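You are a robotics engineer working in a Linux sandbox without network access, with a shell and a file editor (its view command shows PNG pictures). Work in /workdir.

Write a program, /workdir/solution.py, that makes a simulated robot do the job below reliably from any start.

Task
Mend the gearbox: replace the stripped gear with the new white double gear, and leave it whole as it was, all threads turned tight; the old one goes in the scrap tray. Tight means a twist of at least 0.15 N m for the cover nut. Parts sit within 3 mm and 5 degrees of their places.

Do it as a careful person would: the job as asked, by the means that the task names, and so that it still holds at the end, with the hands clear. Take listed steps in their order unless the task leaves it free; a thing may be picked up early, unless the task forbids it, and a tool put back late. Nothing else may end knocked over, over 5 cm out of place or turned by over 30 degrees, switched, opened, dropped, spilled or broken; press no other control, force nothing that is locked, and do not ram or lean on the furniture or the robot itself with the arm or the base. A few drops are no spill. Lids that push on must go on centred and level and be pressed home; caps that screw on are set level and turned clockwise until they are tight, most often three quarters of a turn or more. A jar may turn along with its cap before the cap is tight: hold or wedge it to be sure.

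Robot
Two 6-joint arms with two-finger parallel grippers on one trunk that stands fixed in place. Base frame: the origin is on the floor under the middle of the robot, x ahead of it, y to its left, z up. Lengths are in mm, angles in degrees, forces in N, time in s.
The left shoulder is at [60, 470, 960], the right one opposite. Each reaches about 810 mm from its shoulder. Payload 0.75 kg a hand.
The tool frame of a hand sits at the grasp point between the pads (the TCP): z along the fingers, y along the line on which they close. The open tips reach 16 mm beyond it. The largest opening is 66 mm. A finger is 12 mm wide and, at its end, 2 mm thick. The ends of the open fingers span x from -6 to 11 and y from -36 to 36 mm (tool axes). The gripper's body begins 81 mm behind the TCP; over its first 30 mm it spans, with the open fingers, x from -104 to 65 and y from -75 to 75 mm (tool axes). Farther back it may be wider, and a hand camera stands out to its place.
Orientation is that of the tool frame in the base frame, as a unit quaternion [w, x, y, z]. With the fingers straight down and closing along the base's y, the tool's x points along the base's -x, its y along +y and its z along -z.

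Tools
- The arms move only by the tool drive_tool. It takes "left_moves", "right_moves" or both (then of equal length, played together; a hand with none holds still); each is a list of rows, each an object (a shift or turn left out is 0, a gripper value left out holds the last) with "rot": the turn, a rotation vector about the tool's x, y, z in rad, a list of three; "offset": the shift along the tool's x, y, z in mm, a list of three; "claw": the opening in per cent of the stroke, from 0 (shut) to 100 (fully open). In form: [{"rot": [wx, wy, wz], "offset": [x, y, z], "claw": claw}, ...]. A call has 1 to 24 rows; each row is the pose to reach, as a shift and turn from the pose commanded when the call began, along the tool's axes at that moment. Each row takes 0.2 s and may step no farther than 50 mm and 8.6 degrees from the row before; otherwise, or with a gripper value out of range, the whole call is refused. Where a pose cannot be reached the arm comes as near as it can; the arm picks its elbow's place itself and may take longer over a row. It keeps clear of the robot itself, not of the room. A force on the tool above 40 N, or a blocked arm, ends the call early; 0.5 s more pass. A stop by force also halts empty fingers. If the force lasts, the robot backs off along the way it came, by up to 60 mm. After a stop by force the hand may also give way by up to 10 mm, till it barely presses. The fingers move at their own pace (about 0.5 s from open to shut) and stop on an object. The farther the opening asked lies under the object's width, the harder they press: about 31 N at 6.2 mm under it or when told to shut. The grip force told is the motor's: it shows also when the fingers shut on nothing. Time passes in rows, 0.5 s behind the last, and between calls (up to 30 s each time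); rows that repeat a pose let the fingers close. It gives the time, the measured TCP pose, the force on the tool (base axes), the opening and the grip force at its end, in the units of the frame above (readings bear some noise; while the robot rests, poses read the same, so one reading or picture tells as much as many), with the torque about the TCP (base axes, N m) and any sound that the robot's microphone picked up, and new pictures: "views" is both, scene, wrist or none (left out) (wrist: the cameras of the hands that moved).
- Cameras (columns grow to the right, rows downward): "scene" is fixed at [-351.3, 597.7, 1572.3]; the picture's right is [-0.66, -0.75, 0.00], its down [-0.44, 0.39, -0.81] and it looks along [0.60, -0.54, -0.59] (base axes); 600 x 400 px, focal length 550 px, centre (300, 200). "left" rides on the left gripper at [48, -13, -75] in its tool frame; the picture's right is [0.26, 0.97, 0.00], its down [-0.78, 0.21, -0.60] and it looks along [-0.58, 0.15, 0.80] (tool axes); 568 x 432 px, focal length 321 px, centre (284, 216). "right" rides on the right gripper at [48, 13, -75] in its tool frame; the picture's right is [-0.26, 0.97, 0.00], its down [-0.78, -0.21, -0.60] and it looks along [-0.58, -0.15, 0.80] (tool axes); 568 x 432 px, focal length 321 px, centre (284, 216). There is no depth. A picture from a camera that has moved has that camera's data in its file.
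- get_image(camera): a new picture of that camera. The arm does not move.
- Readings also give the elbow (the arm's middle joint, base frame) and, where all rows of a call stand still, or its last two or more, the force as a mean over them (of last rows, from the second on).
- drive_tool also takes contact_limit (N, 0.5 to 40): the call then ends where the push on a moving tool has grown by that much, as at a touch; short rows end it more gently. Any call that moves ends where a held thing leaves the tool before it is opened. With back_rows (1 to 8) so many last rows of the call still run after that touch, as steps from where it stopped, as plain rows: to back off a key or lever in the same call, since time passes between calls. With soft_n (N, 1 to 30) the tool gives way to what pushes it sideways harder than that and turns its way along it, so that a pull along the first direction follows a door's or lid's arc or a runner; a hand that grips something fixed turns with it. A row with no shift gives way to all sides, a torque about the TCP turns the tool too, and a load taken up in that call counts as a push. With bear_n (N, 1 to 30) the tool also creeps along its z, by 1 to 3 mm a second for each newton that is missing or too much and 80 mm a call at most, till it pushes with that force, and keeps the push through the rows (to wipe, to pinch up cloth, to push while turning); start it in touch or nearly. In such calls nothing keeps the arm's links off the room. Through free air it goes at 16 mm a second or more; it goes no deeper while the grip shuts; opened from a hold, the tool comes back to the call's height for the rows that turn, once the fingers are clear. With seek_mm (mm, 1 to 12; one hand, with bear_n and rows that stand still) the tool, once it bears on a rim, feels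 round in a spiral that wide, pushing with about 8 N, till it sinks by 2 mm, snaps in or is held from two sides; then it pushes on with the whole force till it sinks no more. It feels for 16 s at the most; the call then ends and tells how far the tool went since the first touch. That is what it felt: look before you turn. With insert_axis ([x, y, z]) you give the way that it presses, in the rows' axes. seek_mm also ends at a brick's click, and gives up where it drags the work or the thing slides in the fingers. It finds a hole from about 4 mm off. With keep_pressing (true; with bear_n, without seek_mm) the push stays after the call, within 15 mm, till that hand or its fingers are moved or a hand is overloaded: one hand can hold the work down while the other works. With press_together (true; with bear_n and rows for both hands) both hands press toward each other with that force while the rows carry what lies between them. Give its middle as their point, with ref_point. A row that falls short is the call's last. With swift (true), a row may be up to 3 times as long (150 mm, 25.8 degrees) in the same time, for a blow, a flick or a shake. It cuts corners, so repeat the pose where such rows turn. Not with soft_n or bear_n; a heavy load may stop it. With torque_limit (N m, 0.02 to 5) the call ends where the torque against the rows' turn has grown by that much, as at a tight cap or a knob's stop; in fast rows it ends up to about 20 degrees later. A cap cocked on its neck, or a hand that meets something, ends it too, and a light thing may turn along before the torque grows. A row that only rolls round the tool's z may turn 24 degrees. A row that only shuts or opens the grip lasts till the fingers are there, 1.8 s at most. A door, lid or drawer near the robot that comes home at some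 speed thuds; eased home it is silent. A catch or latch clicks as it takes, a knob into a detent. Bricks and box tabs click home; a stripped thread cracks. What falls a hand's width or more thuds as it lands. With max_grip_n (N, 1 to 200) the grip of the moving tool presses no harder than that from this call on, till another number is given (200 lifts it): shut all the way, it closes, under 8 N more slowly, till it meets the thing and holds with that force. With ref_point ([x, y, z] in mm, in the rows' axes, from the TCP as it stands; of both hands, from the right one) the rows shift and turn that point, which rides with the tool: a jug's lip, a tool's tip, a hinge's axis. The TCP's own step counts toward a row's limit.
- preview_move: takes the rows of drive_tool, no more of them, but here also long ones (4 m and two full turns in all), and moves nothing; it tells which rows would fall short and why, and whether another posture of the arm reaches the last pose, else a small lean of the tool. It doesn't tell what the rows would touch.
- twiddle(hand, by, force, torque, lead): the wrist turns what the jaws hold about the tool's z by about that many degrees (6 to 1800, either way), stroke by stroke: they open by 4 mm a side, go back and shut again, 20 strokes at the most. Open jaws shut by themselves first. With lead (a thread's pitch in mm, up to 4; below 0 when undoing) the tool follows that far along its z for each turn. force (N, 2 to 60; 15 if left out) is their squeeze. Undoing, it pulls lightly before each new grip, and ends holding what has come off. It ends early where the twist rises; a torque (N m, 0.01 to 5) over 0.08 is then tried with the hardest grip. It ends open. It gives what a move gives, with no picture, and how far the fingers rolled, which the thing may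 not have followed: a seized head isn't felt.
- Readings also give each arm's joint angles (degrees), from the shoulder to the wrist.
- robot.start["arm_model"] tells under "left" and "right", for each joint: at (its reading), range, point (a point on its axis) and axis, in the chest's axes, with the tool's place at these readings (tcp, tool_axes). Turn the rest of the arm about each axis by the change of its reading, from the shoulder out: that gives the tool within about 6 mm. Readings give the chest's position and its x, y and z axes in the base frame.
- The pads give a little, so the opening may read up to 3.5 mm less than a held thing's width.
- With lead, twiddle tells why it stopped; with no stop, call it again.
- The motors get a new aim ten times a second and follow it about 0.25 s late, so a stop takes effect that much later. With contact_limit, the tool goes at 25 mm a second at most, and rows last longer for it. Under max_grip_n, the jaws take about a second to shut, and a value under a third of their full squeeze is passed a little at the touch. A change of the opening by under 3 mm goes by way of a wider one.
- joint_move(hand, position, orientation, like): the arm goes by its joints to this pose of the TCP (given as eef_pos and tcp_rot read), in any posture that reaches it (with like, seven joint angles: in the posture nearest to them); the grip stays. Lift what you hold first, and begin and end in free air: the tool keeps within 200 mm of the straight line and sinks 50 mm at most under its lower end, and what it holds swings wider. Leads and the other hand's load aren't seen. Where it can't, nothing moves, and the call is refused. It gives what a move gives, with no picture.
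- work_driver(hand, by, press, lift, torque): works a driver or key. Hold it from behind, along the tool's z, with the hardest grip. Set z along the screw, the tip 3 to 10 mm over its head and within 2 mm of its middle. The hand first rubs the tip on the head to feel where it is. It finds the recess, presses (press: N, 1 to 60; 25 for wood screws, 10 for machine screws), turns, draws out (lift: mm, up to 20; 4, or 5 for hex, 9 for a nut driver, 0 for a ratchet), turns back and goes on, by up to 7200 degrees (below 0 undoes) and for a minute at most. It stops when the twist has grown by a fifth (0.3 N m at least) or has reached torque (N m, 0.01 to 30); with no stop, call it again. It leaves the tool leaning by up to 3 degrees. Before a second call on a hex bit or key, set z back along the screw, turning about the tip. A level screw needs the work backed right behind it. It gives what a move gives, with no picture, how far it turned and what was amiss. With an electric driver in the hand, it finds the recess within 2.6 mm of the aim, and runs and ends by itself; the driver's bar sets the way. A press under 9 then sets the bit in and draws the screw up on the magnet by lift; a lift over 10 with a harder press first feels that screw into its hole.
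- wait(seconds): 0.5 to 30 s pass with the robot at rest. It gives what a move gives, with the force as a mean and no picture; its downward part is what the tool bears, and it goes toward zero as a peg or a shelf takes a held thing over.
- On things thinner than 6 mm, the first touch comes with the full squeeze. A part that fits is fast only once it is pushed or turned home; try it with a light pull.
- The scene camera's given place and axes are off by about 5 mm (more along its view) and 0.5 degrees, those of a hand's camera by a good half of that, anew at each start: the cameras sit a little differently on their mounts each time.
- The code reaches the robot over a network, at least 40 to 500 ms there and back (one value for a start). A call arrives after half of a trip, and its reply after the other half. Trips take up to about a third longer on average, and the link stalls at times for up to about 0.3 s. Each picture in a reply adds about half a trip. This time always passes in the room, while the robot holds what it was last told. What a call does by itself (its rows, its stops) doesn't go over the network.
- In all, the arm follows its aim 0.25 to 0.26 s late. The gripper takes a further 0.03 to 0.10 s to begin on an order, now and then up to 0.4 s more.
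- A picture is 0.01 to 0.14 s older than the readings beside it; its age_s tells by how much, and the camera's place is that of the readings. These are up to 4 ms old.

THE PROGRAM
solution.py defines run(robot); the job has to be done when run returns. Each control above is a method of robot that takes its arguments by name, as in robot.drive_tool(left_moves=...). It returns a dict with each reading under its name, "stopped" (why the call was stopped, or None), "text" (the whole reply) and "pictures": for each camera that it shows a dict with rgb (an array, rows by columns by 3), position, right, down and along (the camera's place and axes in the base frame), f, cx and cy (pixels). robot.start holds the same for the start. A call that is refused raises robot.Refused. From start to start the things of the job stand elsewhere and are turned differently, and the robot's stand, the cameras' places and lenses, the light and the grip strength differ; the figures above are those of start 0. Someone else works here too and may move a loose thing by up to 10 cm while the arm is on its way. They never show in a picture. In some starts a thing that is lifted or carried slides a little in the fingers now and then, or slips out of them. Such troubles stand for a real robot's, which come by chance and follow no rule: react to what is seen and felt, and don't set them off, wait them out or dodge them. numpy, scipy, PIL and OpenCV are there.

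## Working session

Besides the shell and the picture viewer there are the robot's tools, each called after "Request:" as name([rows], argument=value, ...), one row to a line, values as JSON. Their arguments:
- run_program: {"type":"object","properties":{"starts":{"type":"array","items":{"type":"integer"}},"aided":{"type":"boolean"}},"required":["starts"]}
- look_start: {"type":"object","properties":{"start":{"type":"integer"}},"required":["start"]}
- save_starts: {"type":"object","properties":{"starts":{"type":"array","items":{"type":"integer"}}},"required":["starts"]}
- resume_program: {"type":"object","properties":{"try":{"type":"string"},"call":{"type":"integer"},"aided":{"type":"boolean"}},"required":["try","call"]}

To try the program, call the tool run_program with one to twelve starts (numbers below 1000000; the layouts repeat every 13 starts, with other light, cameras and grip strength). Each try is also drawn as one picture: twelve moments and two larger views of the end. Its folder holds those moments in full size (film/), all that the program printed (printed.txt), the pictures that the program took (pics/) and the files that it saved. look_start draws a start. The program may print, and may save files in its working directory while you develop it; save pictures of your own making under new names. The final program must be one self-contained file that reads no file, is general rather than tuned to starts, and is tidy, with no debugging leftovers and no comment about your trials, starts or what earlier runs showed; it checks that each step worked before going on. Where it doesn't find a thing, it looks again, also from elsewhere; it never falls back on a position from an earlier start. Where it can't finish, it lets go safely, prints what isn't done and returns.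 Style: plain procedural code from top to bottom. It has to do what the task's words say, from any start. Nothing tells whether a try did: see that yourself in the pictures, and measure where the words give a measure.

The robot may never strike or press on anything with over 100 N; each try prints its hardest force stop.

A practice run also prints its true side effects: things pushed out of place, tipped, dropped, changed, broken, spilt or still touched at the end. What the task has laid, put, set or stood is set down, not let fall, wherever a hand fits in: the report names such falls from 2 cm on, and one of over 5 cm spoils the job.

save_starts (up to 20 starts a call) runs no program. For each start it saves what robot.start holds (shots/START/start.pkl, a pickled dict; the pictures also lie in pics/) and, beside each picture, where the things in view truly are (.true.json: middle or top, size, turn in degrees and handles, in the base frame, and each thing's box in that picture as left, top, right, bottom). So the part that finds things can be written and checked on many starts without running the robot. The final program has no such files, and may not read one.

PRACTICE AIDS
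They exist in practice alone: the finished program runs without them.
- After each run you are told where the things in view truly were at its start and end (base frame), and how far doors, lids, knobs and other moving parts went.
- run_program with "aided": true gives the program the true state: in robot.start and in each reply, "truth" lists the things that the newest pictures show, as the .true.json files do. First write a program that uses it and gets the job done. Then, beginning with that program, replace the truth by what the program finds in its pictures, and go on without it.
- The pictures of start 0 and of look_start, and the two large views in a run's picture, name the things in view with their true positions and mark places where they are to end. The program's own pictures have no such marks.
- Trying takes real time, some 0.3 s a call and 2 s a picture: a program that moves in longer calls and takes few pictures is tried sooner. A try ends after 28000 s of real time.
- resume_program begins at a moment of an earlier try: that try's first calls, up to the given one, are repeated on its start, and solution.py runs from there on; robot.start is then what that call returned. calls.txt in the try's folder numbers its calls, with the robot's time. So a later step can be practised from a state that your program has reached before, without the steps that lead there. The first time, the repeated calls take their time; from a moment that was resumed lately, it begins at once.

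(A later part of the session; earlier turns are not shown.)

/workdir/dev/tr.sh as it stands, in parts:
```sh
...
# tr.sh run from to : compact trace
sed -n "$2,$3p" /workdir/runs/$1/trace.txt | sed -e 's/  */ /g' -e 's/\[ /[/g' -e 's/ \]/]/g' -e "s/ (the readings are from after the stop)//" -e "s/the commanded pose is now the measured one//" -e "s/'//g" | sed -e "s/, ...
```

```bash
cd /workdir; for s in 13 15 16; do echo $s; grep -E "(tighten<|pull_tight<)|press<pull" runs/015_start$s/trace.txt | sed -e 's/  */ /g' -e 's/\[ /[/g' -e 's/off \[[^]]*\]//' -e 's/stopped in row/S/' -e 's/(.*//' -e 's/ t=[0-9]*//' -e 's/<[a-z_]*//' | cut -c1-120 | tail -13; done
```

```text
13
402 r tighten [424.2 -26.4 834.7]  F [1.4, 1.7, 0.5] 0.03 w 20.4 32.5 roll 165.0 
408 r tighten [422.6 -27.3 832.8]  F [-4.6, -6.5, -0.4] -0.17 w 20.4 31.3 roll 101.5 S 21 
412 r press [423.2 -27.3 833.5]  F [1.7, 1.6, 17.5] -0.04 w 20.4 31.9 roll 98.9 
413 r pull_tight [422.9 -27.5 833.4]  F [-0.1, 0.2, 2.0] -0.15 w 20.4 31.7 roll 108.7 S 5 
457 l tighten [451. 124.6 836.7]  F [0.8, -0.6, -0.6] 0.01 w 20.9 31.7 roll 164.2 
461 l tighten [450.7 124.7 836.7]  F [1.8, -1.5, 4.6] 0.02 w 20.8 31.9 roll 165.0 
470 l tighten [446.8 126.1 833.5]  F [-0.9, 1.7, 4.0] 0.03 w 20.6 31.9 roll 165.1 
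478 l tighten [445.6 126.4 833.5]  F [1.6, -2.1, 0.8] 0.03 w 20.6 32.6 roll 165.1 
486 l tighten [445.7 126.3 833.2]  F [0.5, 1.0, 0.2] -0.02 w 20.4 32.1 roll 165.5 
490 l tighten [445.2 126.5 833.2]  F [2.8, -2.6, 3.7] 0.01 w 20.4 31.5 roll 164.9 
496 l tighten [439.8 125.6 833.4]  F [-0.8, 1.3, 0.4] -0.14 w 20.4 32.3 roll 31.1 S 16 
506 l press [439. 127.2 832.4]  F [-1.0, 2.3, 12.2] 0.1 w 20.4 32.0 roll 28.8 
507 l pull_tight [438.6 126.7 832. ]  F [-2.3, 2.3, 0.7] -0.13 w 20.5 32.0 roll 50.6 S 9 
15
511 r tighten [399. -48.5 838.4]  F [5.5, 5.5, 3.5] -0.08 w 20.4 32.5 roll 48.0 S 17 
550 r tighten [399. -48.8 835.2]  F [-0.4, -1.1, 0.8] -0.09 w 20.4 32.6 roll -160.8 S 2 
554 r press [399. -48.7 835.3]  F [-3.9, -3.3, 10.4] -0.05 w 20.4 31.8 roll -161.7 
555 r pull_tight [399.3 -48.5 835.1]  F [1.8, -0.4, 0.9] -0.1 w 20.4 32.0 roll -147.2 S 6 
598 l tighten [443.6 95.5 833.7]  F [-3.5, 3.8, -0.6] -0.01 w 20.4 31.8 roll 164.3 
602 l tighten [444.6 95. 834.4]  F [-1.0, 2.1, -0.2] 0.0 w 20.4 31.8 roll 165.0 
606 l tighten [444.2 95.1 834.7]  F [2.4, -1.1, -0.5] 0.01 w 20.4 31.9 roll 165.0 
612 l tighten [441.4 96.7 835.1]  F [-2.3, 2.6, 1.1] 0.04 w 20.4 31.9 roll 165.0 
619 l tighten [440.7 96.7 831.3]  F [4.7, -5.0, 4.9] 0.07 w 20.4 32.0 roll 165.4 
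624 l tighten [440.5 96.8 831.5]  F [4.7, -2.9, -0.1] 0.1 w 20.4 31.8 roll 165.4 
628 l tighten [439.6 97.5 830.7]  F [-4.1, 3.3, 0.1] -0.12 w 20.4 32.4 roll 26.9 S 16 
634 l press [441. 95.1 830.9]  F [-8.1, 7.2, 11.8] 0.01 w 20.4 31.7 roll 26.0 
635 l pull_tight [440.5 94.7 830.6]  F [-2.1, 2.8, 0.1] -0.11 w 20.6 32.2 roll 37.7 S 5 
16
424 r tighten [415.4 -100.9 834.4]  F [-3.0, -3.2, 0.1] 0.04 w 20.5 33.1 roll 164.7 
428 r tighten [415.2 -99.8 834.4]  F [0.6, 1.1, -0.1] -0.12 w 20.5 33.2 roll 44.1 S 17 
432 r press [415.3 -99.7 834.5]  F [-4.4, -4.5, -0.3] 0.0 w 20.5 33.5 roll 43.1 
433 r pull_tight [415.5 -100.1 834.4]  F [0.8, 1.2, 0.5] -0.2 w 20.5 32.9 roll 55.7 S 6 
495 l tighten [416. 54.5 837.8]  F [1.6, -2.6, 5.0] 0.04 w 20.5 32.8 roll 164.0 
501 l tighten [412.9 54.2 838.9]  F [-6.4, 7.6, -2.5] -0.01 w 20.5 32.7 roll 165.0 
514 l tighten [411. 55.2 837. ]  F [-4.2, 6.5, 0.1] -0.02 w 20.5 33.0 roll 165.8 
520 l tighten [410.9 54.8 835.3]  F [-3.1, 4.2, -0.2] 0.02 w 20.2 33.2 roll 165.1 
527 l tighten [406.9 58.4 832.3]  F [-0.5, -2.4, 7.2] 0.03 w 20.5 32.6 roll 164.7 
533 l tighten [403. 59.8 833.8]  F [-5.0, 4.8, -0.7] 0.08 w 20.5 33.2 roll 165.4 
546 l tighten [401.2 58.9 833. ]  F [2.3, -4.1, 2.4] -0.11 w 20.5 33.2 roll 22.0 S 16 
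550 l press [401.3 59. 832.9]  F [-2.2, 4.0, 8.6] -0.06 w 20.5 33.2 roll 20.9 
551 l pull_tight [400.9 58.7 832.6]  F [0.7, -1.1, 4.0] -0.07 w 20.5 32.9 roll 37.1 S 7 
```

```bash
cd /workdir && ls dev runs && wc -l dev/*.py
```

```text
dev:
an1.py
an2.py
an3.py
an4.py
an5.py
an6.py
an7.py
ba.py
core.py
crop.py
crp.py
draw.py
ds.py
ev.py
ex1.py
ex10.py
ex2.py
ex3.py
ex4.py
ex5.py
ex6.py
ex7.py
ex8.py
ex9.py
find.py
job.py
kin.py
lab.py
lib0.py
logs.py
mk.sh
mock.py
models.py
mont.py
motion.py
motion0.py
old013
see.py
tr.sh
trace.py
v1.py

runs:
002_start1
003_start0
004_start4
005_start4
006_start4
008_start4
009_start4
010_start1
010_start4
011_start1
012_start0
012_start3
012_start6
013_start1
013_start2
013_start3
013_start4
013_start5
013_start7
014_start1
014_start2
014_start6
015_start13
015_start14
015_start15
015_start16
015_start18
015_start20
015_start22
015_start24
    11 dev/an1.py
    15 dev/an2.py
    13 dev/an3.py
    39 dev/an4.py
    30 dev/an5.py
    17 dev/an6.py
    27 dev/an7.py
    28 dev/ba.py
   231 dev/core.py
    15 dev/crop.py
    16 dev/crp.py
    13 dev/draw.py
    11 dev/ds.py
    21 dev/ev.py
    28 dev/ex1.py
    27 dev/ex10.py
    30 dev/ex2.py
    26 dev/ex3.py
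    16 dev/ex4.py
    34 dev/ex5.py
    27 dev/ex6.py
    23 dev/ex7.py
   110 dev/ex8.py
    35 dev/ex9.py
   118 dev/find.py
   464 dev/job.py
    24 dev/kin.py
     7 dev/lab.py
    39 dev/lib0.py
    17 dev/logs.py
   108 dev/mock.py
    83 dev/models.py
    13 dev/mont.py
   235 dev/motion.py
    73 dev/motion0.py
   190 dev/see.py
    74 dev/trace.py
    11 dev/v1.py
  2299 total
```

```bash
cd /workdir/dev && cat core.py models.py find.py
```

```text
import cv2
import numpy as np
from scipy.ndimage import gaussian_filter, gaussian_filter1d, map_coordinates
from scipy.spatial.transform import Rotation

TABLE = 720.0
DOWN = np.diag([-1.0, 1.0, -1.0])
STATE = {}


# ---------------------------------------------------------------- geometry

def turn(vector):
    return Rotation.from_rotvec(vector).as_matrix()


def turn_vector(R):
    return Rotation.from_matrix(R).as_rotvec()


def frame(p=(0, 0, 0), R=np.eye(3)):
    T = np.eye(4)
    T[:3, :3], T[:3, 3] = R, p
    return T


def shift(x=0.0, y=0.0, z=0.0):
    return frame((x, y, z))


def spin(degrees):
    return frame(R=turn([0, 0, np.radians(degrees)]))


def inv(T):
    return np.linalg.inv(T)


def apply(T, points):
    return np.asarray(points, float) @ T[:3, :3].T + T[:3, 3]


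def step(x):
    return frame(x[:3], turn(x[3:]))


def unstep(T):
    return np.r_[T[:3, 3], turn_vector(T[:3, :3])]


def heading(T):
    return np.degrees(np.arctan2(T[1, 0], T[0, 0]))


def wrap(degrees, period=360.0):
    return (degrees + period / 2) % period - period / 2


def apart(A, B):
    return np.hypot(*(A[:2, 3] - B[:2, 3]))


def about(point, R):
    return frame(point) @ frame(R=R) @ inv(frame(point))


def upright(T, z):
    return shift(T[0, 3], T[1, 3], z) @ spin(heading(T))


def read_pose(reply, hand):
    w, x, y, z = reply[hand + "_tcp_rot"]
    return frame(reply[hand + "_eef_pos"], Rotation.from_quat([x, y, z, w]).as_matrix())


# ---------------------------------------------------------------- pictures

def make_view(picture):
    axes = np.array([picture["right"], picture["down"], picture["along"]]).T
    rgb = np.asarray(picture["rgb"], float)
    smooth = gaussian_filter(rgb, (0.6, 0.6, 0))
    return {"pose": frame(picture["position"], Rotation.from_matrix(axes).as_matrix()),
            "f": picture["f"], "centre": np.array([picture["cx"], picture["cy"]]) - 0.5, "rgb": smooth,
            "light": np.log(smooth.mean(2) + 25),
            "red": 2.5 * (smooth[..., 0] - smooth[..., 2]) / (smooth[..., 0] + smooth[..., 2] + 40),
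            "free": np.ones(rgb.shape[:2], np.uint8)}


def project(view, points):
    c = apply(inv(view["pose"]), points)
    return c[..., :2] / np.maximum(c[..., 2:], 1.0) * view["f"] + view["centre"]


def sample(image, pixels, outside=0.0):
    return map_coordinates(image, [pixels[..., 1], pixels[..., 0]], order=1, cval=outside, output=float)


def finger_points(width, side):
    shape = np.array([[9, 0, 16], [-1.4, 0, 16], [8.3, 2.2, 16], [-1.4, 2, 16], [17, 0, -40], [-18, 0, -40],
                      [20, 25, -40], [-18, 25, -40], [20, 0, -58], [-26, 0, -58], [22, 34, -58], [-26, 34, -58.0]])
    return (shape + [0, width / 2, 0]) * [1, side, 1]


def hide(view, points, margin=3):
    hull = cv2.convexHull(np.clip(project(view, points), -3000, 3000).astype(np.int32))
    cv2.fillConvexPoly(view["free"], hull, 0)
    cv2.polylines(view["free"], [hull], True, 0, 2 * margin)


# ---------------------------------------------------------------- edge models
# An edge point is a row: place (3), direction (3; the body lies to its left seen from above), how much
# lighter and how much redder the outside is expected to be (0, 0: any contrast).

DARK, BRIGHT, GREY, ANY = (1, 0), (-1, 0), (0, 1), (0, 0)


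def edges(points, directions, look):
    points = np.asarray(points, float)
    return np.c_[points, np.broadcast_to(directions, points.shape), np.tile(look, (len(points), 1))]


def line(a, b, look, spacing=3.0):
    a, b = np.array(a, float), np.array(b, float)
    length = np.linalg.norm(b - a)
    count = max(2, int(length / spacing))
    return edges(a + np.outer((np.arange(count) + 0.5) / count, b - a), (b - a) / length, look)


def circle(x, y, z, radius, look, count=24, first=0.0, span=2 * np.pi):
    a = first + span * (np.arange(count) + 0.5) / count
    out = np.c_[np.cos(a), np.sin(a), 0 * a]
    return edges(out * radius + [x, y, z], np.cross([0, 0, 1], out), look)


def rectangle(half_x, half_y, z, corner, look):
    x, y = half_x - corner, half_y - corner
    return np.vstack([line((half_x, -y, z), (half_x, y, z), look), line((x, half_y, z), (-x, half_y, z), look),
                      line((-half_x, y, z), (-half_x, -y, z), look), line((-x, -half_y, z), (x, -half_y, z), look)])


def cylinder(eye, x, y, radius, bottom, top, outline, rim, count=12):
    """The outline of an upright cylinder as seen from the eye, and the near rim of its top."""
    toward = np.arctan2(eye[1] - y, eye[0] - x)
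    half = np.arccos(min(1.0, radius / np.hypot(eye[0] - x, eye[1] - y)))
    parts = [circle(x, y, top, radius, outline, count, toward + half, 2 * np.pi - 2 * half)]
    if half > 0.5:
        parts += [circle(x, y, top, radius, rim, count, toward - half, 2 * half),
                  circle(x, y, bottom, radius, outline, count, toward - half, 2 * half)]
        for side, (a, b) in ((1, (bottom, top)), (-1, (top, bottom))):
            u, v = x + radius * np.cos(toward + side * half), y + radius * np.sin(toward + side * half)
            parts.append(line((u, v, a), (u, v, b), outline))
    return np.vstack(parts)


def unhidden(model, eye, solids):
    """Drops the edge points that lie behind one of the upright cylinders (x, y, radius, bottom, top)."""
    P = model[:, :3]
    keep = np.ones(len(P), bool)
    for x, y, radius, bottom, top in solids:
        for z in np.linspace(bottom, top, int((top - bottom) / 2) + 2):
            hit = P[:, :2] + (eye[:2] - P[:, :2]) * ((z - P[:, 2]) / (eye[2] - P[:, 2]))[:, None]
            keep &= (P[:, 2] > z - 0.5) | (np.hypot(hit[:, 0] - x, hit[:, 1] - y) > radius)
    return model[keep]


def edge_profiles(view, T, model, reach):
    """Edge strength across each visible edge point, and how the point moves across with the body's pose."""
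    P = model[:, :3]
    at = project(view, apply(T, P))
    along = project(view, apply(T, P + 0.5 * model[:, 3:6])) - at
    length = np.linalg.norm(along, axis=1)
    seen = (sample(view["free"], at) > 0.9) & (length > 0.3 * np.median(length))
    model, P, at, along = model[seen], P[seen], at[seen], along[seen] / length[seen, None]
    across = np.c_[-along[:, 1], along[:, 0]]
    offsets = np.arange(-reach, reach + 0.01, 0.5)
    spots = at[:, None] + np.arange(-reach - 1, reach + 1.01, 0.5)[:, None] * across[:, None]
    rise = []
    for name in ("light", "red"):
        value = sum(sample(view[name], spots + k * along[:, None]) for k in (-1, 0, 1)) / 3
        rise.append(value[:, 4:] - value[:, :-4])
    free = sample(view["free"], spots) > 0.9
    look = model[:, 6:8]
    strength = np.where(look.any(1)[:, None], look[:, :1] * rise[0] + look[:, 1:] * rise[1], np.hypot(*rise))
    strength = np.maximum(strength, 0) * (free[:, 4:] & free[:, :-4])
    size = [0.1] * 3 + [0.001] * 3
    slopes = [((project(view, apply(T @ step(np.eye(6)[k] * size[k]), P)) - at) * across).sum(1) / size[k]
              for k in range(6)]
    return offsets, strength, np.array(slopes).T, model


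def fit(view, T, build, spread):
    """Fits an edge model to a picture. build(eye) gives the model; spread is the doubt about T in the body's axes
    (mm and degrees). Returns the pose, the share of the visible points that lie on an edge, and their number.
    The share is marked down unless the edges hold the body both lengthwise and crosswise."""
    sigma = np.r_[spread[:3], np.radians(spread[3:])]
    guess = T
    scale = view["f"] / np.linalg.norm(T[:3, 3] - view["pose"][:3, 3])
    reach = int(np.clip(2.5 * scale * max(spread[:2]) + 4, 6, 45))
    offsets, strength, slopes, model = edge_profiles(view, T, build(apply(inv(T), view["pose"][:3, 3])), reach)
    if len(slopes) < 12:
        return T, 0.0, 0
    gain = gaussian_filter1d(strength / (strength + 0.08), 1.5, axis=1)
    gain -= gain.mean(1, keepdims=True)
    random = np.random.default_rng(0)
    tries = random.normal(size=(3000, 6)) * sigma
    for _ in range(7):
        index = np.clip(np.rint(2 * (tries @ slopes.T + reach)).astype(int), 0, len(offsets) - 1)
        score = gain[np.arange(len(slopes)), index].sum(1) - 0.5 * ((tries / sigma) ** 2).sum(1)
        best = tries[np.argsort(-score)[:40]]
        mixed = best[random.integers(40, size=(3, 1000))]
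        tries = np.vstack([best, mixed[0] + 0.5 * (mixed[1] - mixed[2])])
    T = T @ step(best[0])
    for tolerance in (2.5, 1.8, 1.2, 1.0):
        offsets, strength, slopes, model = edge_profiles(view, T, build(apply(inv(T), view["pose"][:3, 3])), 5)
        if len(slopes) < 12:
            return guess, 0.0, 0
        inner = strength[:, 1:-1]
        peaks = (inner >= strength[:, :-2]) & (inner > strength[:, 2:])
        bend = np.minimum(strength[:, :-2] - 2 * inner + strength[:, 2:], -1e-9)
        places = offsets[1:-1] + 0.25 * np.clip((strength[:, :-2] - strength[:, 2:]) / bend, -2, 2)
        worth = peaks * inner ** 2 / (inner ** 2 + 0.05 ** 2)
        x, before = np.zeros(6), unstep(inv(guess) @ T)
        for _ in range(5):
            weight = worth * np.exp(-0.5 * ((places - (slopes @ x)[:, None]) / tolerance) ** 2)
            pick = np.arange(len(slopes)), weight.argmax(1)
            weighted = slopes.T * weight[pick] / 0.8 ** 2
            x = np.linalg.solve(weighted @ slopes + np.diag(sigma ** -2.0), weighted @ places[pick] - before / sigma ** 2)
        T = T @ step(x)
    STATE["last_fit"] = (model, weight[pick], slopes)
    telling = slopes[:, :2] ** 2
    return T, min(weight[pick].mean(), *(1.4 * weight[pick] @ telling / telling.sum(0))), len(slopes)


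# ---------------------------------------------------------------- the parts
# Gearbox frame: origin in the middle of the plate's top, x toward the blue gear's end, z up.
# Loose parts have their origin in the middle of their underside.

PLATE = TABLE + 45.0
STUD_X, MIDDLE_X, BLUE_X, PINION_X = 76.0, -6.0, 32.0, -44.0
COVER_TOP, HUB_TOP, SHAFT_TOP, STUD_TOP = 44.5, 35.6, 42.0, 53.0
SEATS = {"left nut": (-STUD_X, COVER_TOP), "right nut": (STUD_X, COVER_TOP), "cover": (0.0, COVER_TOP - 8),
         "blue gear": (BLUE_X, 11.6), "stripped gear": (MIDDLE_X, 0.6), "white gear": (MIDDLE_X, 0.6)}
HEIGHTS = {"nut": 14.1, "cover": 8.0, "blue gear": 24.0, "stripped gear": 35.0, "white gear": 35.0, "tray": 28.0}


def kind(name):
    return "nut" if name.endswith("nut") else name


def nut_edges(eye, x=0.0, z=0.0):
    return np.vstack([cylinder(eye, x, 0, 10.45, z + 3.9, z + 14.1, DARK, BRIGHT, 16),
                      circle(x, 0, z + 14.1, 3.1, DARK, 10)])


def gear_edges(eye, height):
    tooth = np.array([[25.2, -1.55, 10], [27.0, -0.95, 10], [27.9, 0, 10], [27.0, 0.95, 10], [25.2, 1.55, 10]])
    ways = np.array([[0.98, 0.2, 0], [0.9, 0.43, 0], [0, 1, 0], [-0.9, 0.43, 0], [-0.98, 0.2, 0]])
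    wheel = np.vstack([edges(apply(spin(a), tooth), apply(spin(a), ways), ANY) for a in np.arange(26) * 360 / 26])
    solids = [(0, 0, 9.5, 10, height)] + [(0, 0, 13.5, 10, 22)] * (height > 30)
    return np.vstack([unhidden(wheel, eye, solids), circle(0, 0, height, 8.9, ANY, 36),
                      circle(0, 0, height, 3.3, DARK, 20)])


def cover_edges(eye, z=0.0):
    outline = rectangle(88, 22, z + 8, 8, ANY)
    near = ((eye - outline[:, :3]) * np.cross(outline[:, 3:6], [0, 0, 1])).sum(1) > 0
    outline[near, 2] = z
    holes = [circle(x, 0, z + 8, 3.4, ANY, 12) for x in (-STUD_X, MIDDLE_X, BLUE_X, STUD_X)]
    return np.vstack([outline] + holes)


def box_edges(eye):
    fitted = STATE["fitted"]
    model = [rectangle(88.2, 36.1, 0, 4, GREY)]
    solids = [(PINION_X, 0, 14, 1, 13)]
    for name in ("left nut", "right nut"):
        x = SEATS[name][0]
        solids.append((x, 0, 5.5, 0, 36))
        if name in fitted:
            z = COVER_TOP + STATE["slack"][name]
            model.append(nut_edges(eye, x, z))
            solids.append((x, 0, 9.9, z + 4.5, z + 13.5))
        else:
            model.append(pin_edges(eye, x, COVER_TOP if "cover" in fitted else 38, STUD_TOP - 1.5))
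    if "cover" in fitted:
        model += [rectangle(88, 22, z, 8, ANY) for z in (COVER_TOP - 8, COVER_TOP)]
    for x, names in ((MIDDLE_X, {"stripped gear", "white gear"}), (BLUE_X, {"blue gear"})):
        if names & fitted:
            z = SEATS[min(names)][1]
            model.append(circle(x, 0, HUB_TOP, 8.9, ANY))
            solids.append((x, 0, 28, z, z + 10))
        if "cover" not in fitted:
            model.append(pin_edges(eye, x, HUB_TOP if names & fitted else 14, SHAFT_TOP - 1.2))
    return unhidden(np.vstack(model), eye, solids)


def pin_edges(eye, x, bottom, top):
    return cylinder(eye, x, 0, 3.0, bottom, top, ANY, ANY, 6)


def part_edges(name, eye):
    if name == "gearbox":
        return box_edges(eye)
    if name == "tray":
        return rectangle(50, 60, 28, 8, (0, -1))
    if name == "cover":
        return cover_edges(eye)
    return nut_edges(eye) if kind(name) == "nut" else gear_edges(eye, HEIGHTS[name])


def finger_edges(width):
    corners = np.array([[11.66, 8.75, 0], [8.31, 2.23, 16], [9, 0, 16], [-1.4, 0, 16], [-6, 0, 0]]) + [0, width / 2, 0]
    return np.vstack([line(*(corners * [1, side, 1])[[a, b][::side]], DARK, 1.0)
                      for side in (1, -1) for a, b in ((0, 1), (2, 3), (3, 4))])


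# ---------------------------------------------------------------- finding things in a picture

def ramp(value, low, high):
    return np.clip((value - low) / (high - low), 0, 1)


def colour_map(view, colour):
    """How much each pixel has that colour, from 0 to 1."""
    logs = np.log(view["rgb"] + 12)
    warm, yellow, light = logs[..., 0] - logs[..., 1], logs[..., 1] - logs[..., 2], logs.mean(2)
    wood = ramp(warm, 0.16, 0.24) * ramp(warm, 0.68, 0.58) * ramp(warm - yellow, -0.02, 0.05)
    light = light - np.average(light, weights=wood + 1e-6)
    return {"wood": wood, "grey": ramp(warm, 0.22, 0.08), "pale": ramp(warm, 0.4, 0.1),
            "white": ramp(warm, 0.22, 0.08) * ramp(light, -0.1, 0.3), "dark": ramp(light, -0.15, -0.6),
            "red": ramp(warm, 0.45, 0.7) * ramp(yellow, 0.45, 0.3), "blue": ramp(warm + yellow, 0.0, -0.3),
            "brass": ramp(yellow - warm, 0.0, 0.15)}[colour]


def from_above(view, image, xs, ys, z):
    """The image as it falls on the level z, and where that is in view."""
    pixels = project(view, np.dstack([*np.meshgrid(xs, ys, indexing="ij"), np.full((len(xs), len(ys)), z)]))
    return sample(image, pixels), sample(view["free"], pixels) > 0.9


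def ring(x, radius, count):
    return circle(x, 0, 0, radius, ANY, count)[:, :2]


def grid(us, vs):
    return np.array([(u, v) for u in us for v in vs], float)


def template(name):
    """The colours of a thing as (colour, height, weight, points), and the turns at which to try them."""
    if name == "gearbox":
        us = np.linspace(-80, 80, 9)
        around = np.vstack([grid(us, (-46, 46)), grid((-98, 98), (-24, 0, 24))])
        patches = [("grey", PLATE, 1.0, grid(us, (-29, 29))), ("grey", PLATE, -0.7, around)]
        for part in STATE["fitted"] & {"left nut", "right nut"}:
            patches.append(("dark", PLATE + 56, 0.3, ring(SEATS[part][0], 6, 4)))
        if "blue gear" in STATE["fitted"]:
            patches.append(("blue", PLATE + 22, 0.5, ring(BLUE_X, 18, 8)))
        if "cover" not in STATE["fitted"]:
            patches.append(("dark", PLATE + 10, 0.15, ring(PINION_X, 8, 4)))
        return patches, np.arange(-180, 180, 6)
    if name == "tray":
        around = np.vstack([grid((-64, 64), (-40, 0, 40)), grid((-30, 0, 30), (-74, 74))])
        inside = grid((-40, -14, 14, 40), (-50, -17, 17, 50))
        return [("red", TABLE + 20, 1.0, inside), ("red", TABLE + 20, -0.8, around)], np.arange(-90, 90, 10)
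    if name == "cover":
        us = np.linspace(-81, 81, 10)
        around = np.vstack([grid(us, (-29, 29)), grid((-95, 95), (-14, -5, 5, 14))])
        inside = np.vstack([grid(us, (-15, 15)), grid((-81, 81), (-12, -4, 4, 12))])
        return [("pale", TABLE + 4, 1.0, inside), ("pale", TABLE + 4, -1.0, around)], np.arange(-90, 90, 5)
    if kind(name) == "nut":
        return [("dark", TABLE + 9, 1.0, ring(0, 6, 8)), ("dark", TABLE + 9, -1.0, ring(0, 21, 12))], [0]
    colour = {"white gear": "white", "blue gear": "blue", "stripped gear": "brass"}[name]
    return [(colour, TABLE + 10, 1.0, ring(0, 20, 16)), (colour, TABLE + 8, -1.0, ring(0, 35, 20))], [0]


def candidates(view, name, centre, within, count):
    """The places near the centre that have the thing's colours, best first, as (score, pose)."""
    cell, border = (3.0, 40) if within > 200 else (2.0, 56)
    half = int(within / cell)
    xs, ys = (c + cell * np.arange(-half - border, half + border + 1) for c in centre[:2])
    patches, yaws = template(name)
    scores = np.zeros((len(yaws), 2 * half + 1, 2 * half + 1), np.float32)
    for colour, z, weight, points in patches:
        value, seen = from_above(view, colour_map(view, colour), xs, ys, z)
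        layer = (gaussian_filter((value - 0.5) * seen, 2.0 / cell) * weight / len(points)).astype(np.float32)
        for score, yaw in zip(scores, yaws):
            for i, j in np.rint(points @ spin(yaw)[:2, :2].T / cell).astype(int) + border:
                score += layer[i:i + 2 * half + 1, j:j + 2 * half + 1]
    best, found = scores.max(0), []
    for _ in range(count):
        i, j = np.unravel_index(best.argmax(), best.shape)
        place = shift(xs[i + border], ys[j + border], PLATE if name == "gearbox" else TABLE)
        found.append((float(best[i, j]), place @ spin(yaws[scores[:, i, j].argmax()])))
        cv2.circle(best, (int(j), int(i)), int(20 / cell), -9.0, -1)
    return found


def hide_part(view, name, T):
    """Masks what a held part hides. The clear cover only disturbs the view along its rim and at its holes."""
    height = HEIGHTS[kind(name)]
    if name == "cover":
        for us, vs in (((-88, 88), (22,)), ((-88, 88), (-22,)), ((88,), (-22, 22)), ((-88,), (-22, 22))):
            hide(view, apply(T, [(u, v, z) for u in us for v in vs for z in (0, height)]), 3)
        solids = [(x, 3.4, height) for x in (-STUD_X, MIDDLE_X, BLUE_X, STUD_X)]
    else:
        solids = [(0, 11, height)] if kind(name) == "nut" else [(0, 28, 10), (0, 10, height)]
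    for x, radius, top in solids:
        hide(view, apply(T, np.vstack([circle(x, 0, z, radius, ANY)[:, :3] for z in (0, top)])), 3)


def fit_thing(view, name, T, spread):
    """The pose of a thing near T and how well it shows there, from 0 to 1."""
    turn_doubt = 7 if "gear" in name.split() else 0.1 if kind(name) == "nut" else spread[3]
    T, share, count = fit(view, T, lambda eye: part_edges(name, eye),
                          (spread[0], spread[0], spread[1], spread[2], spread[2], turn_doubt))
    return T, share * min(1.0, count / (30 if kind(name) == "nut" else 50))


def locate(view, name, centre, within, least=0.58, tilt=0.5):
    """Searches a picture for a thing. Returns (merit, pose), or None."""
    found = []
    for score, guess in candidates(view, name, centre, within, 4):
        if score < (0.7 if name == "tray" else 0.15):
            continue
        if name in ("gearbox", "cover") and name in STATE["where"]:
            guess = guess @ spin(180 * (abs(wrap(heading(guess) - heading(STATE["where"][name]))) > 90))
        T, share = fit_thing(view, name, guess, (3, 4, tilt, 3))
        twins = [P for other, P in STATE["where"].items() if other != name and kind(other) == kind(name)]
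        if share > least and all(apart(T, P) > 15 for P in twins):
            found.append((score + share, T))
    return max(found, key=lambda item: item[0], default=None)
```

```bash
cd /workdir/dev && cat motion.py see.py
```

```text
# ---------------------------------------------------------------- moving the arms
# Poses are given in a level world frame. Each arm keeps how its true pose differs from the one it reads (offset,
# lean), the pose it was last told in its own terms (aim), and how far that lies from it on the way down (lag).

HANDS = ("left", "right")
REACH = 586.0
HIGH = 915.0
WRIST = (0.0, 0.0, -200.0)
STILL = np.zeros(6)


class Failed(Exception):
    pass


def set_up_arms(start):
    chest = frame(start["chest position"], np.array(start["chest axes"]).T)
    for hand in HANDS:
        read = read_pose(start, hand)
        view = make_view(start["pictures"][hand])
        fingers = fit(view, read, lambda eye: finger_edges(start[hand + "_width"]), (3, 3, 3, 0.1, 0.1, 0.1))[0]
        STATE[hand] = {"aim": read, "lag": STILL, "offset": np.zeros(3), "lean": np.zeros(3), "holds": None,
                       "told mount": inv(read) @ view["pose"], "mount": inv(fingers) @ view["pose"],
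                       "shoulder": apply(chest, start["arm_model"][hand]["point"][1])}


def side(hand):
    return 1 if hand == "left" else -1


def bearing(hand, P):
    out = P[:2, 3] - STATE[hand]["shoulder"][:2]
    return np.degrees(np.arctan2(out[1], out[0]))


def distance(hand, P):
    return apart(P, frame(STATE[hand]["shoulder"]))


def corrected(hand, T, way=1):
    """Takes a pose from the arm's own terms into the world's, or with way = -1 back."""
    lean = apply(spin(bearing(hand, T)), STATE[hand]["lean"])
    return frame(T[:3, 3] + way * STATE[hand]["offset"], turn(way * lean) @ T[:3, :3])


def tool(hand):
    return corrected(hand, read_pose(STATE["reply"], hand))


def held_pose(hand):
    return tool(hand) @ STATE[hand]["grip"]


def width(hand):
    return STATE["reply"][hand + "_width"]


def roll(hand):
    return -side(hand) * STATE["reply"][hand + "_joint angles"][6]


def facing(T):
    """The direction in which a hand's camera looks, seen from above."""
    return np.degrees(np.arctan2(-T[0, 1], T[1, 1]))


def slant(T):
    return np.degrees(np.arccos(min(1.0, abs(T[2, 2]))))


def tool_pose(point, yaw, tilt=0.0, pad=(0, 0, 0)):
    """The pose that has the tool's point pad at the point, facing yaw, with the fingers leaning that way by tilt."""
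    return frame(point) @ spin(yaw) @ frame(R=turn([0, -np.radians(tilt), 0]) @ DOWN) @ inv(frame(pad))


def stretch(hand, T):
    return np.linalg.norm(apply(corrected(hand, T, -1), WRIST) - STATE[hand]["shoulder"])


def raised(hand, T, z):
    """The pose at that height, drawn toward the shoulder as far as the arm's length demands."""
    T = shift(z=z - T[2, 3]) @ T
    back = frame(apply(spin(bearing(hand, T)), [-2, 0, 0]))
    while stretch(hand, T) > REACH + 8:
        T = back @ T
    return T


def send(hand, rows, **options):
    """Plays rows of (step, claw) and tells why they ended early, if they did."""
    arm = STATE[hand]
    moves = [{"offset": x[:3].tolist(), "rot": x[3:].tolist(), **({} if claw is None else {"claw": claw})}
             for x, claw in rows]
    reply = STATE["reply"] = STATE["robot"].drive_tool(**{hand + "_moves": moves}, **options)
    why = reply["stopped"] or ("out of reach" if "out of reach" in reply["text"] else None)
    read = read_pose(reply, hand)
    if why or "now the measured one" in reply["text"]:
        arm["aim"] = read
    else:
        arm["aim"] = arm["aim"] @ step(rows[-1][0])
        if "bear_n" in options:
            arm["aim"][2, 3] = read[2, 3] + arm["lag"][2] - options["bear_n"] / stiffness(hand)
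    name = arm["holds"]
    if name and width(hand) < 12:
        STATE["where"][name], arm["holds"] = upright(held_pose(hand), TABLE), None
        raise Failed(f"the {name} slipped out of the hand")
    return why


def follow(hand, aims, claw=None, pace=35.0, turn_pace=8.0, rest=0, **options):
    path, a = [], STATE[hand]["aim"]
    for b in aims:
        x = unstep(inv(a) @ b)
        count = int(np.ceil(max(1, np.linalg.norm(x[:3]) / pace, np.degrees(np.linalg.norm(x[3:])) / turn_pace)))
        path += [a @ step(x * (k + 1) / count) for k in range(count)]
        a = b
    path += [a] * rest
    for k in range(0, len(path), 24):
        why = send(hand, [(unstep(inv(STATE[hand]["aim"]) @ T), claw) for T in path[k:k + 24]], **options)
        if why:
            return why
    return None


def aim_for(hand, goal):
    T, lag = corrected(hand, goal, -1), STATE[hand]["lag"]
    return frame(T[:3, 3] + lag[:3], turn(lag[3:]) @ T[:3, :3])


def descend(hand, *goals, **options):
    """Goes through the goals, the last leg leading down, and notes by how much the arm trails."""
    why = follow(hand, [aim_for(hand, goal) for goal in goals], **options)
    if why:
        raise Failed(f"the {hand} arm could not go on: {why}")
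    aim, read = STATE[hand]["aim"], read_pose(STATE["reply"], hand)
    if STATE["reply"][hand + "_wrist_force"][2] < 6:
        STATE[hand]["lag"] = np.r_[aim[:3, 3] - read[:3, 3], turn_vector(aim[:3, :3] @ read[:3, :3].T)]


def play(hand):
    """How far the aim must rise, after a way down, before the shoulder's friction lets the hand follow."""
    return 0.05 * distance(hand, tool(hand))


def stiffness(hand):
    return 1.3 * (560 / distance(hand, tool(hand))) ** 2


def eased(hand, above):
    """The aim, turned about the shoulder till it is that far above where the hand would begin to sink.
    The shoulder is the softest joint, so this changes the hand's push and leaves the other joints as they are."""
    arm = STATE[hand]
    depth = arm["aim"][2, 3] - read_pose(STATE["reply"], hand)[2, 3] - arm["lag"][2] - above
    axis = apply(spin(bearing(hand, arm["aim"])), [0, 1, 0])
    return about(arm["shoulder"], turn(axis * depth / distance(hand, arm["aim"]))) @ arm["aim"]


def relax(hand):
    follow(hand, [eased(hand, 0.45 * play(hand))])


def press(hand, force):
    follow(hand, [eased(hand, -force / stiffness(hand))], pace=8)


def lift(hand, height):
    here, taut = tool(hand), eased(hand, play(hand))
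    follow(hand, [taut, frame(raised(hand, here, here[2, 3] + height)[:3, 3] - here[:3, 3]) @ taut], pace=10)


def nudge(hand, miss, swing):
    """Shifts the fingertips a little by the wrist, which follows small commands far better than the arm does."""
    aim = STATE[hand]["aim"]
    bend = turn(np.cross(aim[:3, 2], [miss[0], miss[1], 0]) / -WRIST[2])
    follow(hand, [about(apply(aim, WRIST), bend) @ aim @ spin(-swing)])


def lower(hand, goal):
    """Comes down to a goal nearby, from farther up if need be, so that the joints' friction acts the same way."""
    room = tool(hand)[2, 3] - goal[2, 3]
    if room < 10:
        lift(hand, 22 - room)
    descend(hand, goal, pace=15)


def settle(hand, goal, across, up, round_by=10.0):
    """Brings the hand to rest within so many millimetres and degrees of the goal, and tells whether that worked."""
    for leeway in (1, 1, 1, 1, 1.3, 1.3, 1.6, 1.6, 2, 2):
        here = tool(hand)
        miss, swing = goal[:3, 3] - here[:3, 3], wrap(facing(goal) - facing(here))
        askew = np.degrees(np.linalg.norm(np.cross(goal[:3, 2], here[:3, 2])))
        if not -9 < miss[2] < up * leeway or np.hypot(*miss[:2]) > 6 * leeway or askew > 2 * leeway:
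            lower(hand, goal)
            relax(hand)
        elif miss[2] < -up * leeway:
            follow(hand, [eased(hand, 0.7 * miss[2])], pace=8)
            relax(hand)
        elif np.hypot(*miss[:2]) > across * leeway or abs(swing) > round_by * leeway:
            nudge(hand, miss, swing if abs(swing) > round_by else 0)
        else:
            return True
    return False


def travel(hand, goal, claw=None):
    """Goes up, across and down to a goal in free air."""
    here = tool(hand)
    swing = wrap(facing(goal) - bearing(hand, goal)) + roll(hand) + bearing(hand, goal) - bearing(hand, here)
    z = max(goal[2, 3] + 45, HIGH * (apart(here, goal) > 15 or abs(swing) > 140))
    way = [raised(hand, here, max(z, here[2, 3])), raised(hand, goal, z)]
    if abs(swing) > 140:
        middle = frame((way[0][:3, 3] + way[1][:3, 3]) / 2, (spin(swing / 2) @ way[0])[:3, :3])
        way.insert(1, raised(hand, middle, z))
    descend(hand, *way, raised(hand, goal, goal[2, 3]), claw=claw)


def set_claw(hand, claw):
    return send(hand, [(STILL, claw)])


def rolling(angle, claw=None, pace=23.9):
    count = max(1, int(np.ceil(abs(angle) / pace)))
    return [(np.r_[0, 0, 0, 0, 0, np.radians(angle) * (k + 1) / count], claw) for k in range(count)]


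def retire(hand):
    rest = tool_pose(STATE[hand]["shoulder"] * [1, 0.85, 1] + [210, 0, 40], 0)
    if np.linalg.norm(tool(hand)[:3, 3] - rest[:3, 3]) > 50:
        travel(hand, rest)


def make_room_for(hand):
    retire("left" if hand == "right" else "right")


# ---------------------------------------------------------------- keeping track of things
# A spread is the doubt about a pose: sideways and in height (mm), in tilt and in turn (degrees).

NEAR, FAR, LOOSE = (2.0, 1.2, 0.15, 1.2), (5, 2.5, 0.15, 3), (3, 5, 2.5, 2)


def place_view(hand, view):
    if hand:
        view["tool"] = corrected(hand, view["read"])
        view["pose"] = view["tool"] @ STATE[hand]["mount"]
    return view


def look(hand):
    """A picture from a hand with the fingers and what they hold masked. It also shows how that sits in the hand."""
    arm = STATE[hand]
    view = make_view(STATE["robot"].get_image(camera=hand)["pictures"][hand])
    view["read"] = view["pose"] @ inv(arm["told mount"])
    place_view(hand, view)
    for finger in (1, -1):
        hide(view, apply(view["tool"], finger_points(width(hand), finger)))
    name = arm["holds"]
    if name:
        for spread in ((1.5, 0.7, 0.4 if kind(name) == "nut" else 1.0, 0.7), (3, 3, 4, 2)):
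            T, share = fit_thing(view, name, view["tool"] @ arm["grip"], spread)
            if share > 0.6:
                arm["grip"] = inv(view["tool"]) @ T
                break
        hide_part(view, name, view["tool"] @ arm["grip"])
    return view


def look_at_scene():
    return make_view(STATE["robot"].get_image(camera="scene")["pictures"]["scene"])


def record(name, T, view):
    """Notes where a thing stands. As its height is known, a gross error in depth is taken out along the view."""
    level = PLATE if name == "gearbox" else TABLE
    z = np.clip(T[2, 3], level - 4, level + 4)
    ray = T[:3, 3] - view["pose"][:3, 3]
    STATE["where"][name] = upright(frame(ray * (z - T[2, 3]) / ray[2]) @ T, z)


def sight(hand, name, spread=NEAR, view=None):
    """Looks at a thing that should be in view and tells whether it was."""
    view, known = view or look(hand), STATE["where"][name]
    least = 0.42 if STATE[hand]["holds"] == "cover" else 0.52
    T, share = fit_thing(view, name, known, spread)
    if share < least + 0.1 and spread == NEAR:
        T, share = max((T, share), fit_thing(view, name, known, FAR), key=lambda item: item[1])
    if share < 0.65 and name != "gearbox":
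        found = locate(view, name, known[:3, 3], 120, 0.65)
        T, share = (found[1], 1.0) if found else (T, share)
    if share > least:
        record(name, T, view)
    return share > least


def viewpoint(hand, P, far):
    """A pose that has the place in view from that far, to one side of whatever the hand holds."""
    pad = (48 - 0.25 * far, -0.42 * far * side(hand) * bool(STATE[hand]["holds"]), 0.97 * far - 75)
    for tilt in range(0, 41, 5):
        T = tool_pose(np.maximum(P[:3, 3], [270, -999, 0]), bearing(hand, P), tilt, pad)
        if stretch(hand, T) < REACH - 10:
            break
    return T


def search(hand, name):
    """Looks for a thing that is not where it was, from above that place and from around it."""
    last = STATE["where"][name]
    for x, y in ((0, 0), (-70, 0), (90, 0), (0, 140), (0, -140)):
        travel(hand, viewpoint(hand, shift(x, y) @ last, 300), None if STATE[hand]["holds"] else 100)
        view = look(hand)
        found = locate(view, name, last[:3, 3], 190)
        if not found and kind(name) != "nut":
            view = look_at_scene()
            found = locate(view, name, last[:3, 3], 190)
        if found:
            return record(name, found[1], view)
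    raise Failed(f"the {name} is nowhere to be seen")


def expect(hand, name, spread=NEAR):
    """Like sight, but a thing that has gone elsewhere is searched for and the step has to begin anew."""
    known = STATE["where"][name]
    if not sight(hand, name, spread):
        lift(hand, 30)
        search(hand, name)
        raise Failed(f"the {name} was not where it had been")
    if apart(known, STATE["where"][name]) > (45 if spread == FAR else 8):
        raise Failed(f"the {name} has moved")


def calibrate(hand):
    """The gearbox stands level at a known height, so close views of it tell how the arm's readings are off."""
    arm, views = STATE[hand], 0
    make_room_for(hand)
    for far in (200, 165, 190, 230, 175):
        box = STATE["where"]["gearbox"]
        travel(hand, viewpoint(hand, shift(z=35) @ box, far))
        view = look(hand)
        found = locate(view, "gearbox", box[:3, 3], 120, tilt=2.5)
        if not found:
            search(hand, "gearbox")
            continue
        T, views = fit_thing(view, "gearbox", found[1], LOOSE)[0], views + 1
        lean = np.cross(T[:3, 2], [0, 0, 1])
        arm["lean"] = arm["lean"] + apply(spin(-bearing(hand, view["tool"])), lean) / min(views, 2)
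        T = about(view["tool"][:3, 3], turn(lean)) @ T
        if views > 1 and np.degrees(np.linalg.norm(lean)) < 1:
            place = box if apart(box, T) < 25 else T
            arm["offset"] = np.r_[place[:2, 3], PLATE] - T[:3, 3]
            STATE["where"]["gearbox"] = upright(frame(arm["offset"]) @ T, PLATE)
            return
    raise Failed(f"the {hand} hand's pictures of the gearbox do not agree")


def find_on_table(name, tilt=0.5):
    """Searches the survey's pictures. The scene camera's place for a thing sets the frame for the arms."""
    found = [(locate(place_view(hand, view), name, (450, 0), 420, tilt=tilt if hand else 0.5), hand, view)
             for hand, view in STATE["views"]]
    found = sorted(((*item, hand, view) for item, hand, view in found if item), key=lambda item: -item[0])
    for _, T, _, view in sorted(found, key=lambda item: name == "gearbox" and item[2] is not None):
        if apart(T, found[0][1]) < 60:
            record(name, T, view)
            return True
    return False


def survey():
    """Finds the gearbox, the new gear and the tray, and keeps the pictures as a map of the table."""
    for x, y in ((280, 200), (380, 120), (300, 330)):
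        for hand in sorted(HANDS, key=lambda h: tool(h)[1, 3] * side(h)):
            for tilt in (20, 0):
                follow(hand, [aim_for(hand, tool_pose([x, side(hand) * y, 1040], 0, tilt))], claw=100)
                STATE["views"].append((hand, look(hand)))
            retire(hand)
        STATE["views"].append((None, look_at_scene()))
        if "gearbox" not in STATE["where"]:
            if not find_on_table("gearbox", 2.0):
                continue
            for hand in HANDS[::-1]:
                calibrate(hand)
        if all([name in STATE["where"] or find_on_table(name) for name in ("white gear", "tray")]):
            return
        for hand in HANDS:
            retire(hand)
    raise Failed("could not find the gearbox, the white gear and the tray")


# ---------------------------------------------------------------- room on the table

MAP_X, MAP_Y, CELL = np.arange(120.0, 700, 4), np.arange(-640.0, 640, 4), 4.0


def footprint(name):
    half = {"gearbox": (88, 36), "tray": (50, 60), "cover": (88, 22)}.get(name)
    if half:
        return grid(np.linspace(-half[0], half[0], 9), np.linspace(-half[1], half[1], 3))
    return ring(0, 11 if kind(name) == "nut" else 28, 12)


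def cells(P, points):
    return np.rint((points @ P[:2, :2].T + P[:2, 3] - [MAP_X[0], MAP_Y[0]]) / CELL).astype(np.int32)


def bare_wood():
    bare = np.zeros((len(MAP_X), len(MAP_Y)), np.uint8)
    for hand, view in STATE["views"]:
        wood, seen = from_above(place_view(hand, view), colour_map(view, "wood"), MAP_X, MAP_Y, TABLE)
        bare |= cv2.erode(((wood > 0.4) & seen).astype(np.uint8), np.ones((3, 3), np.uint8))
    return cv2.morphologyEx(bare, cv2.MORPH_CLOSE, np.ones((2, 2), np.uint8))


def clearance(free, ignored):
    """For each cell, the distance to the nearest one that is not free or lies under a known thing."""
    free = free.copy()
    for name, P in list(STATE["where"].items()) + STATE["blocked"]:
        if name != ignored:
            cv2.fillConvexPoly(free, cv2.convexHull(cells(P, footprint(name))[:, ::-1].copy()), 0)
    return CELL * cv2.distanceTransform(np.pad(free, 1), cv2.DIST_L2, 5)[1:-1, 1:-1]


def room_at(room, P, points):
    i, j = np.clip(cells(P, points), 0, np.array(room.shape) - 1).T
    return room[i, j].min()
```

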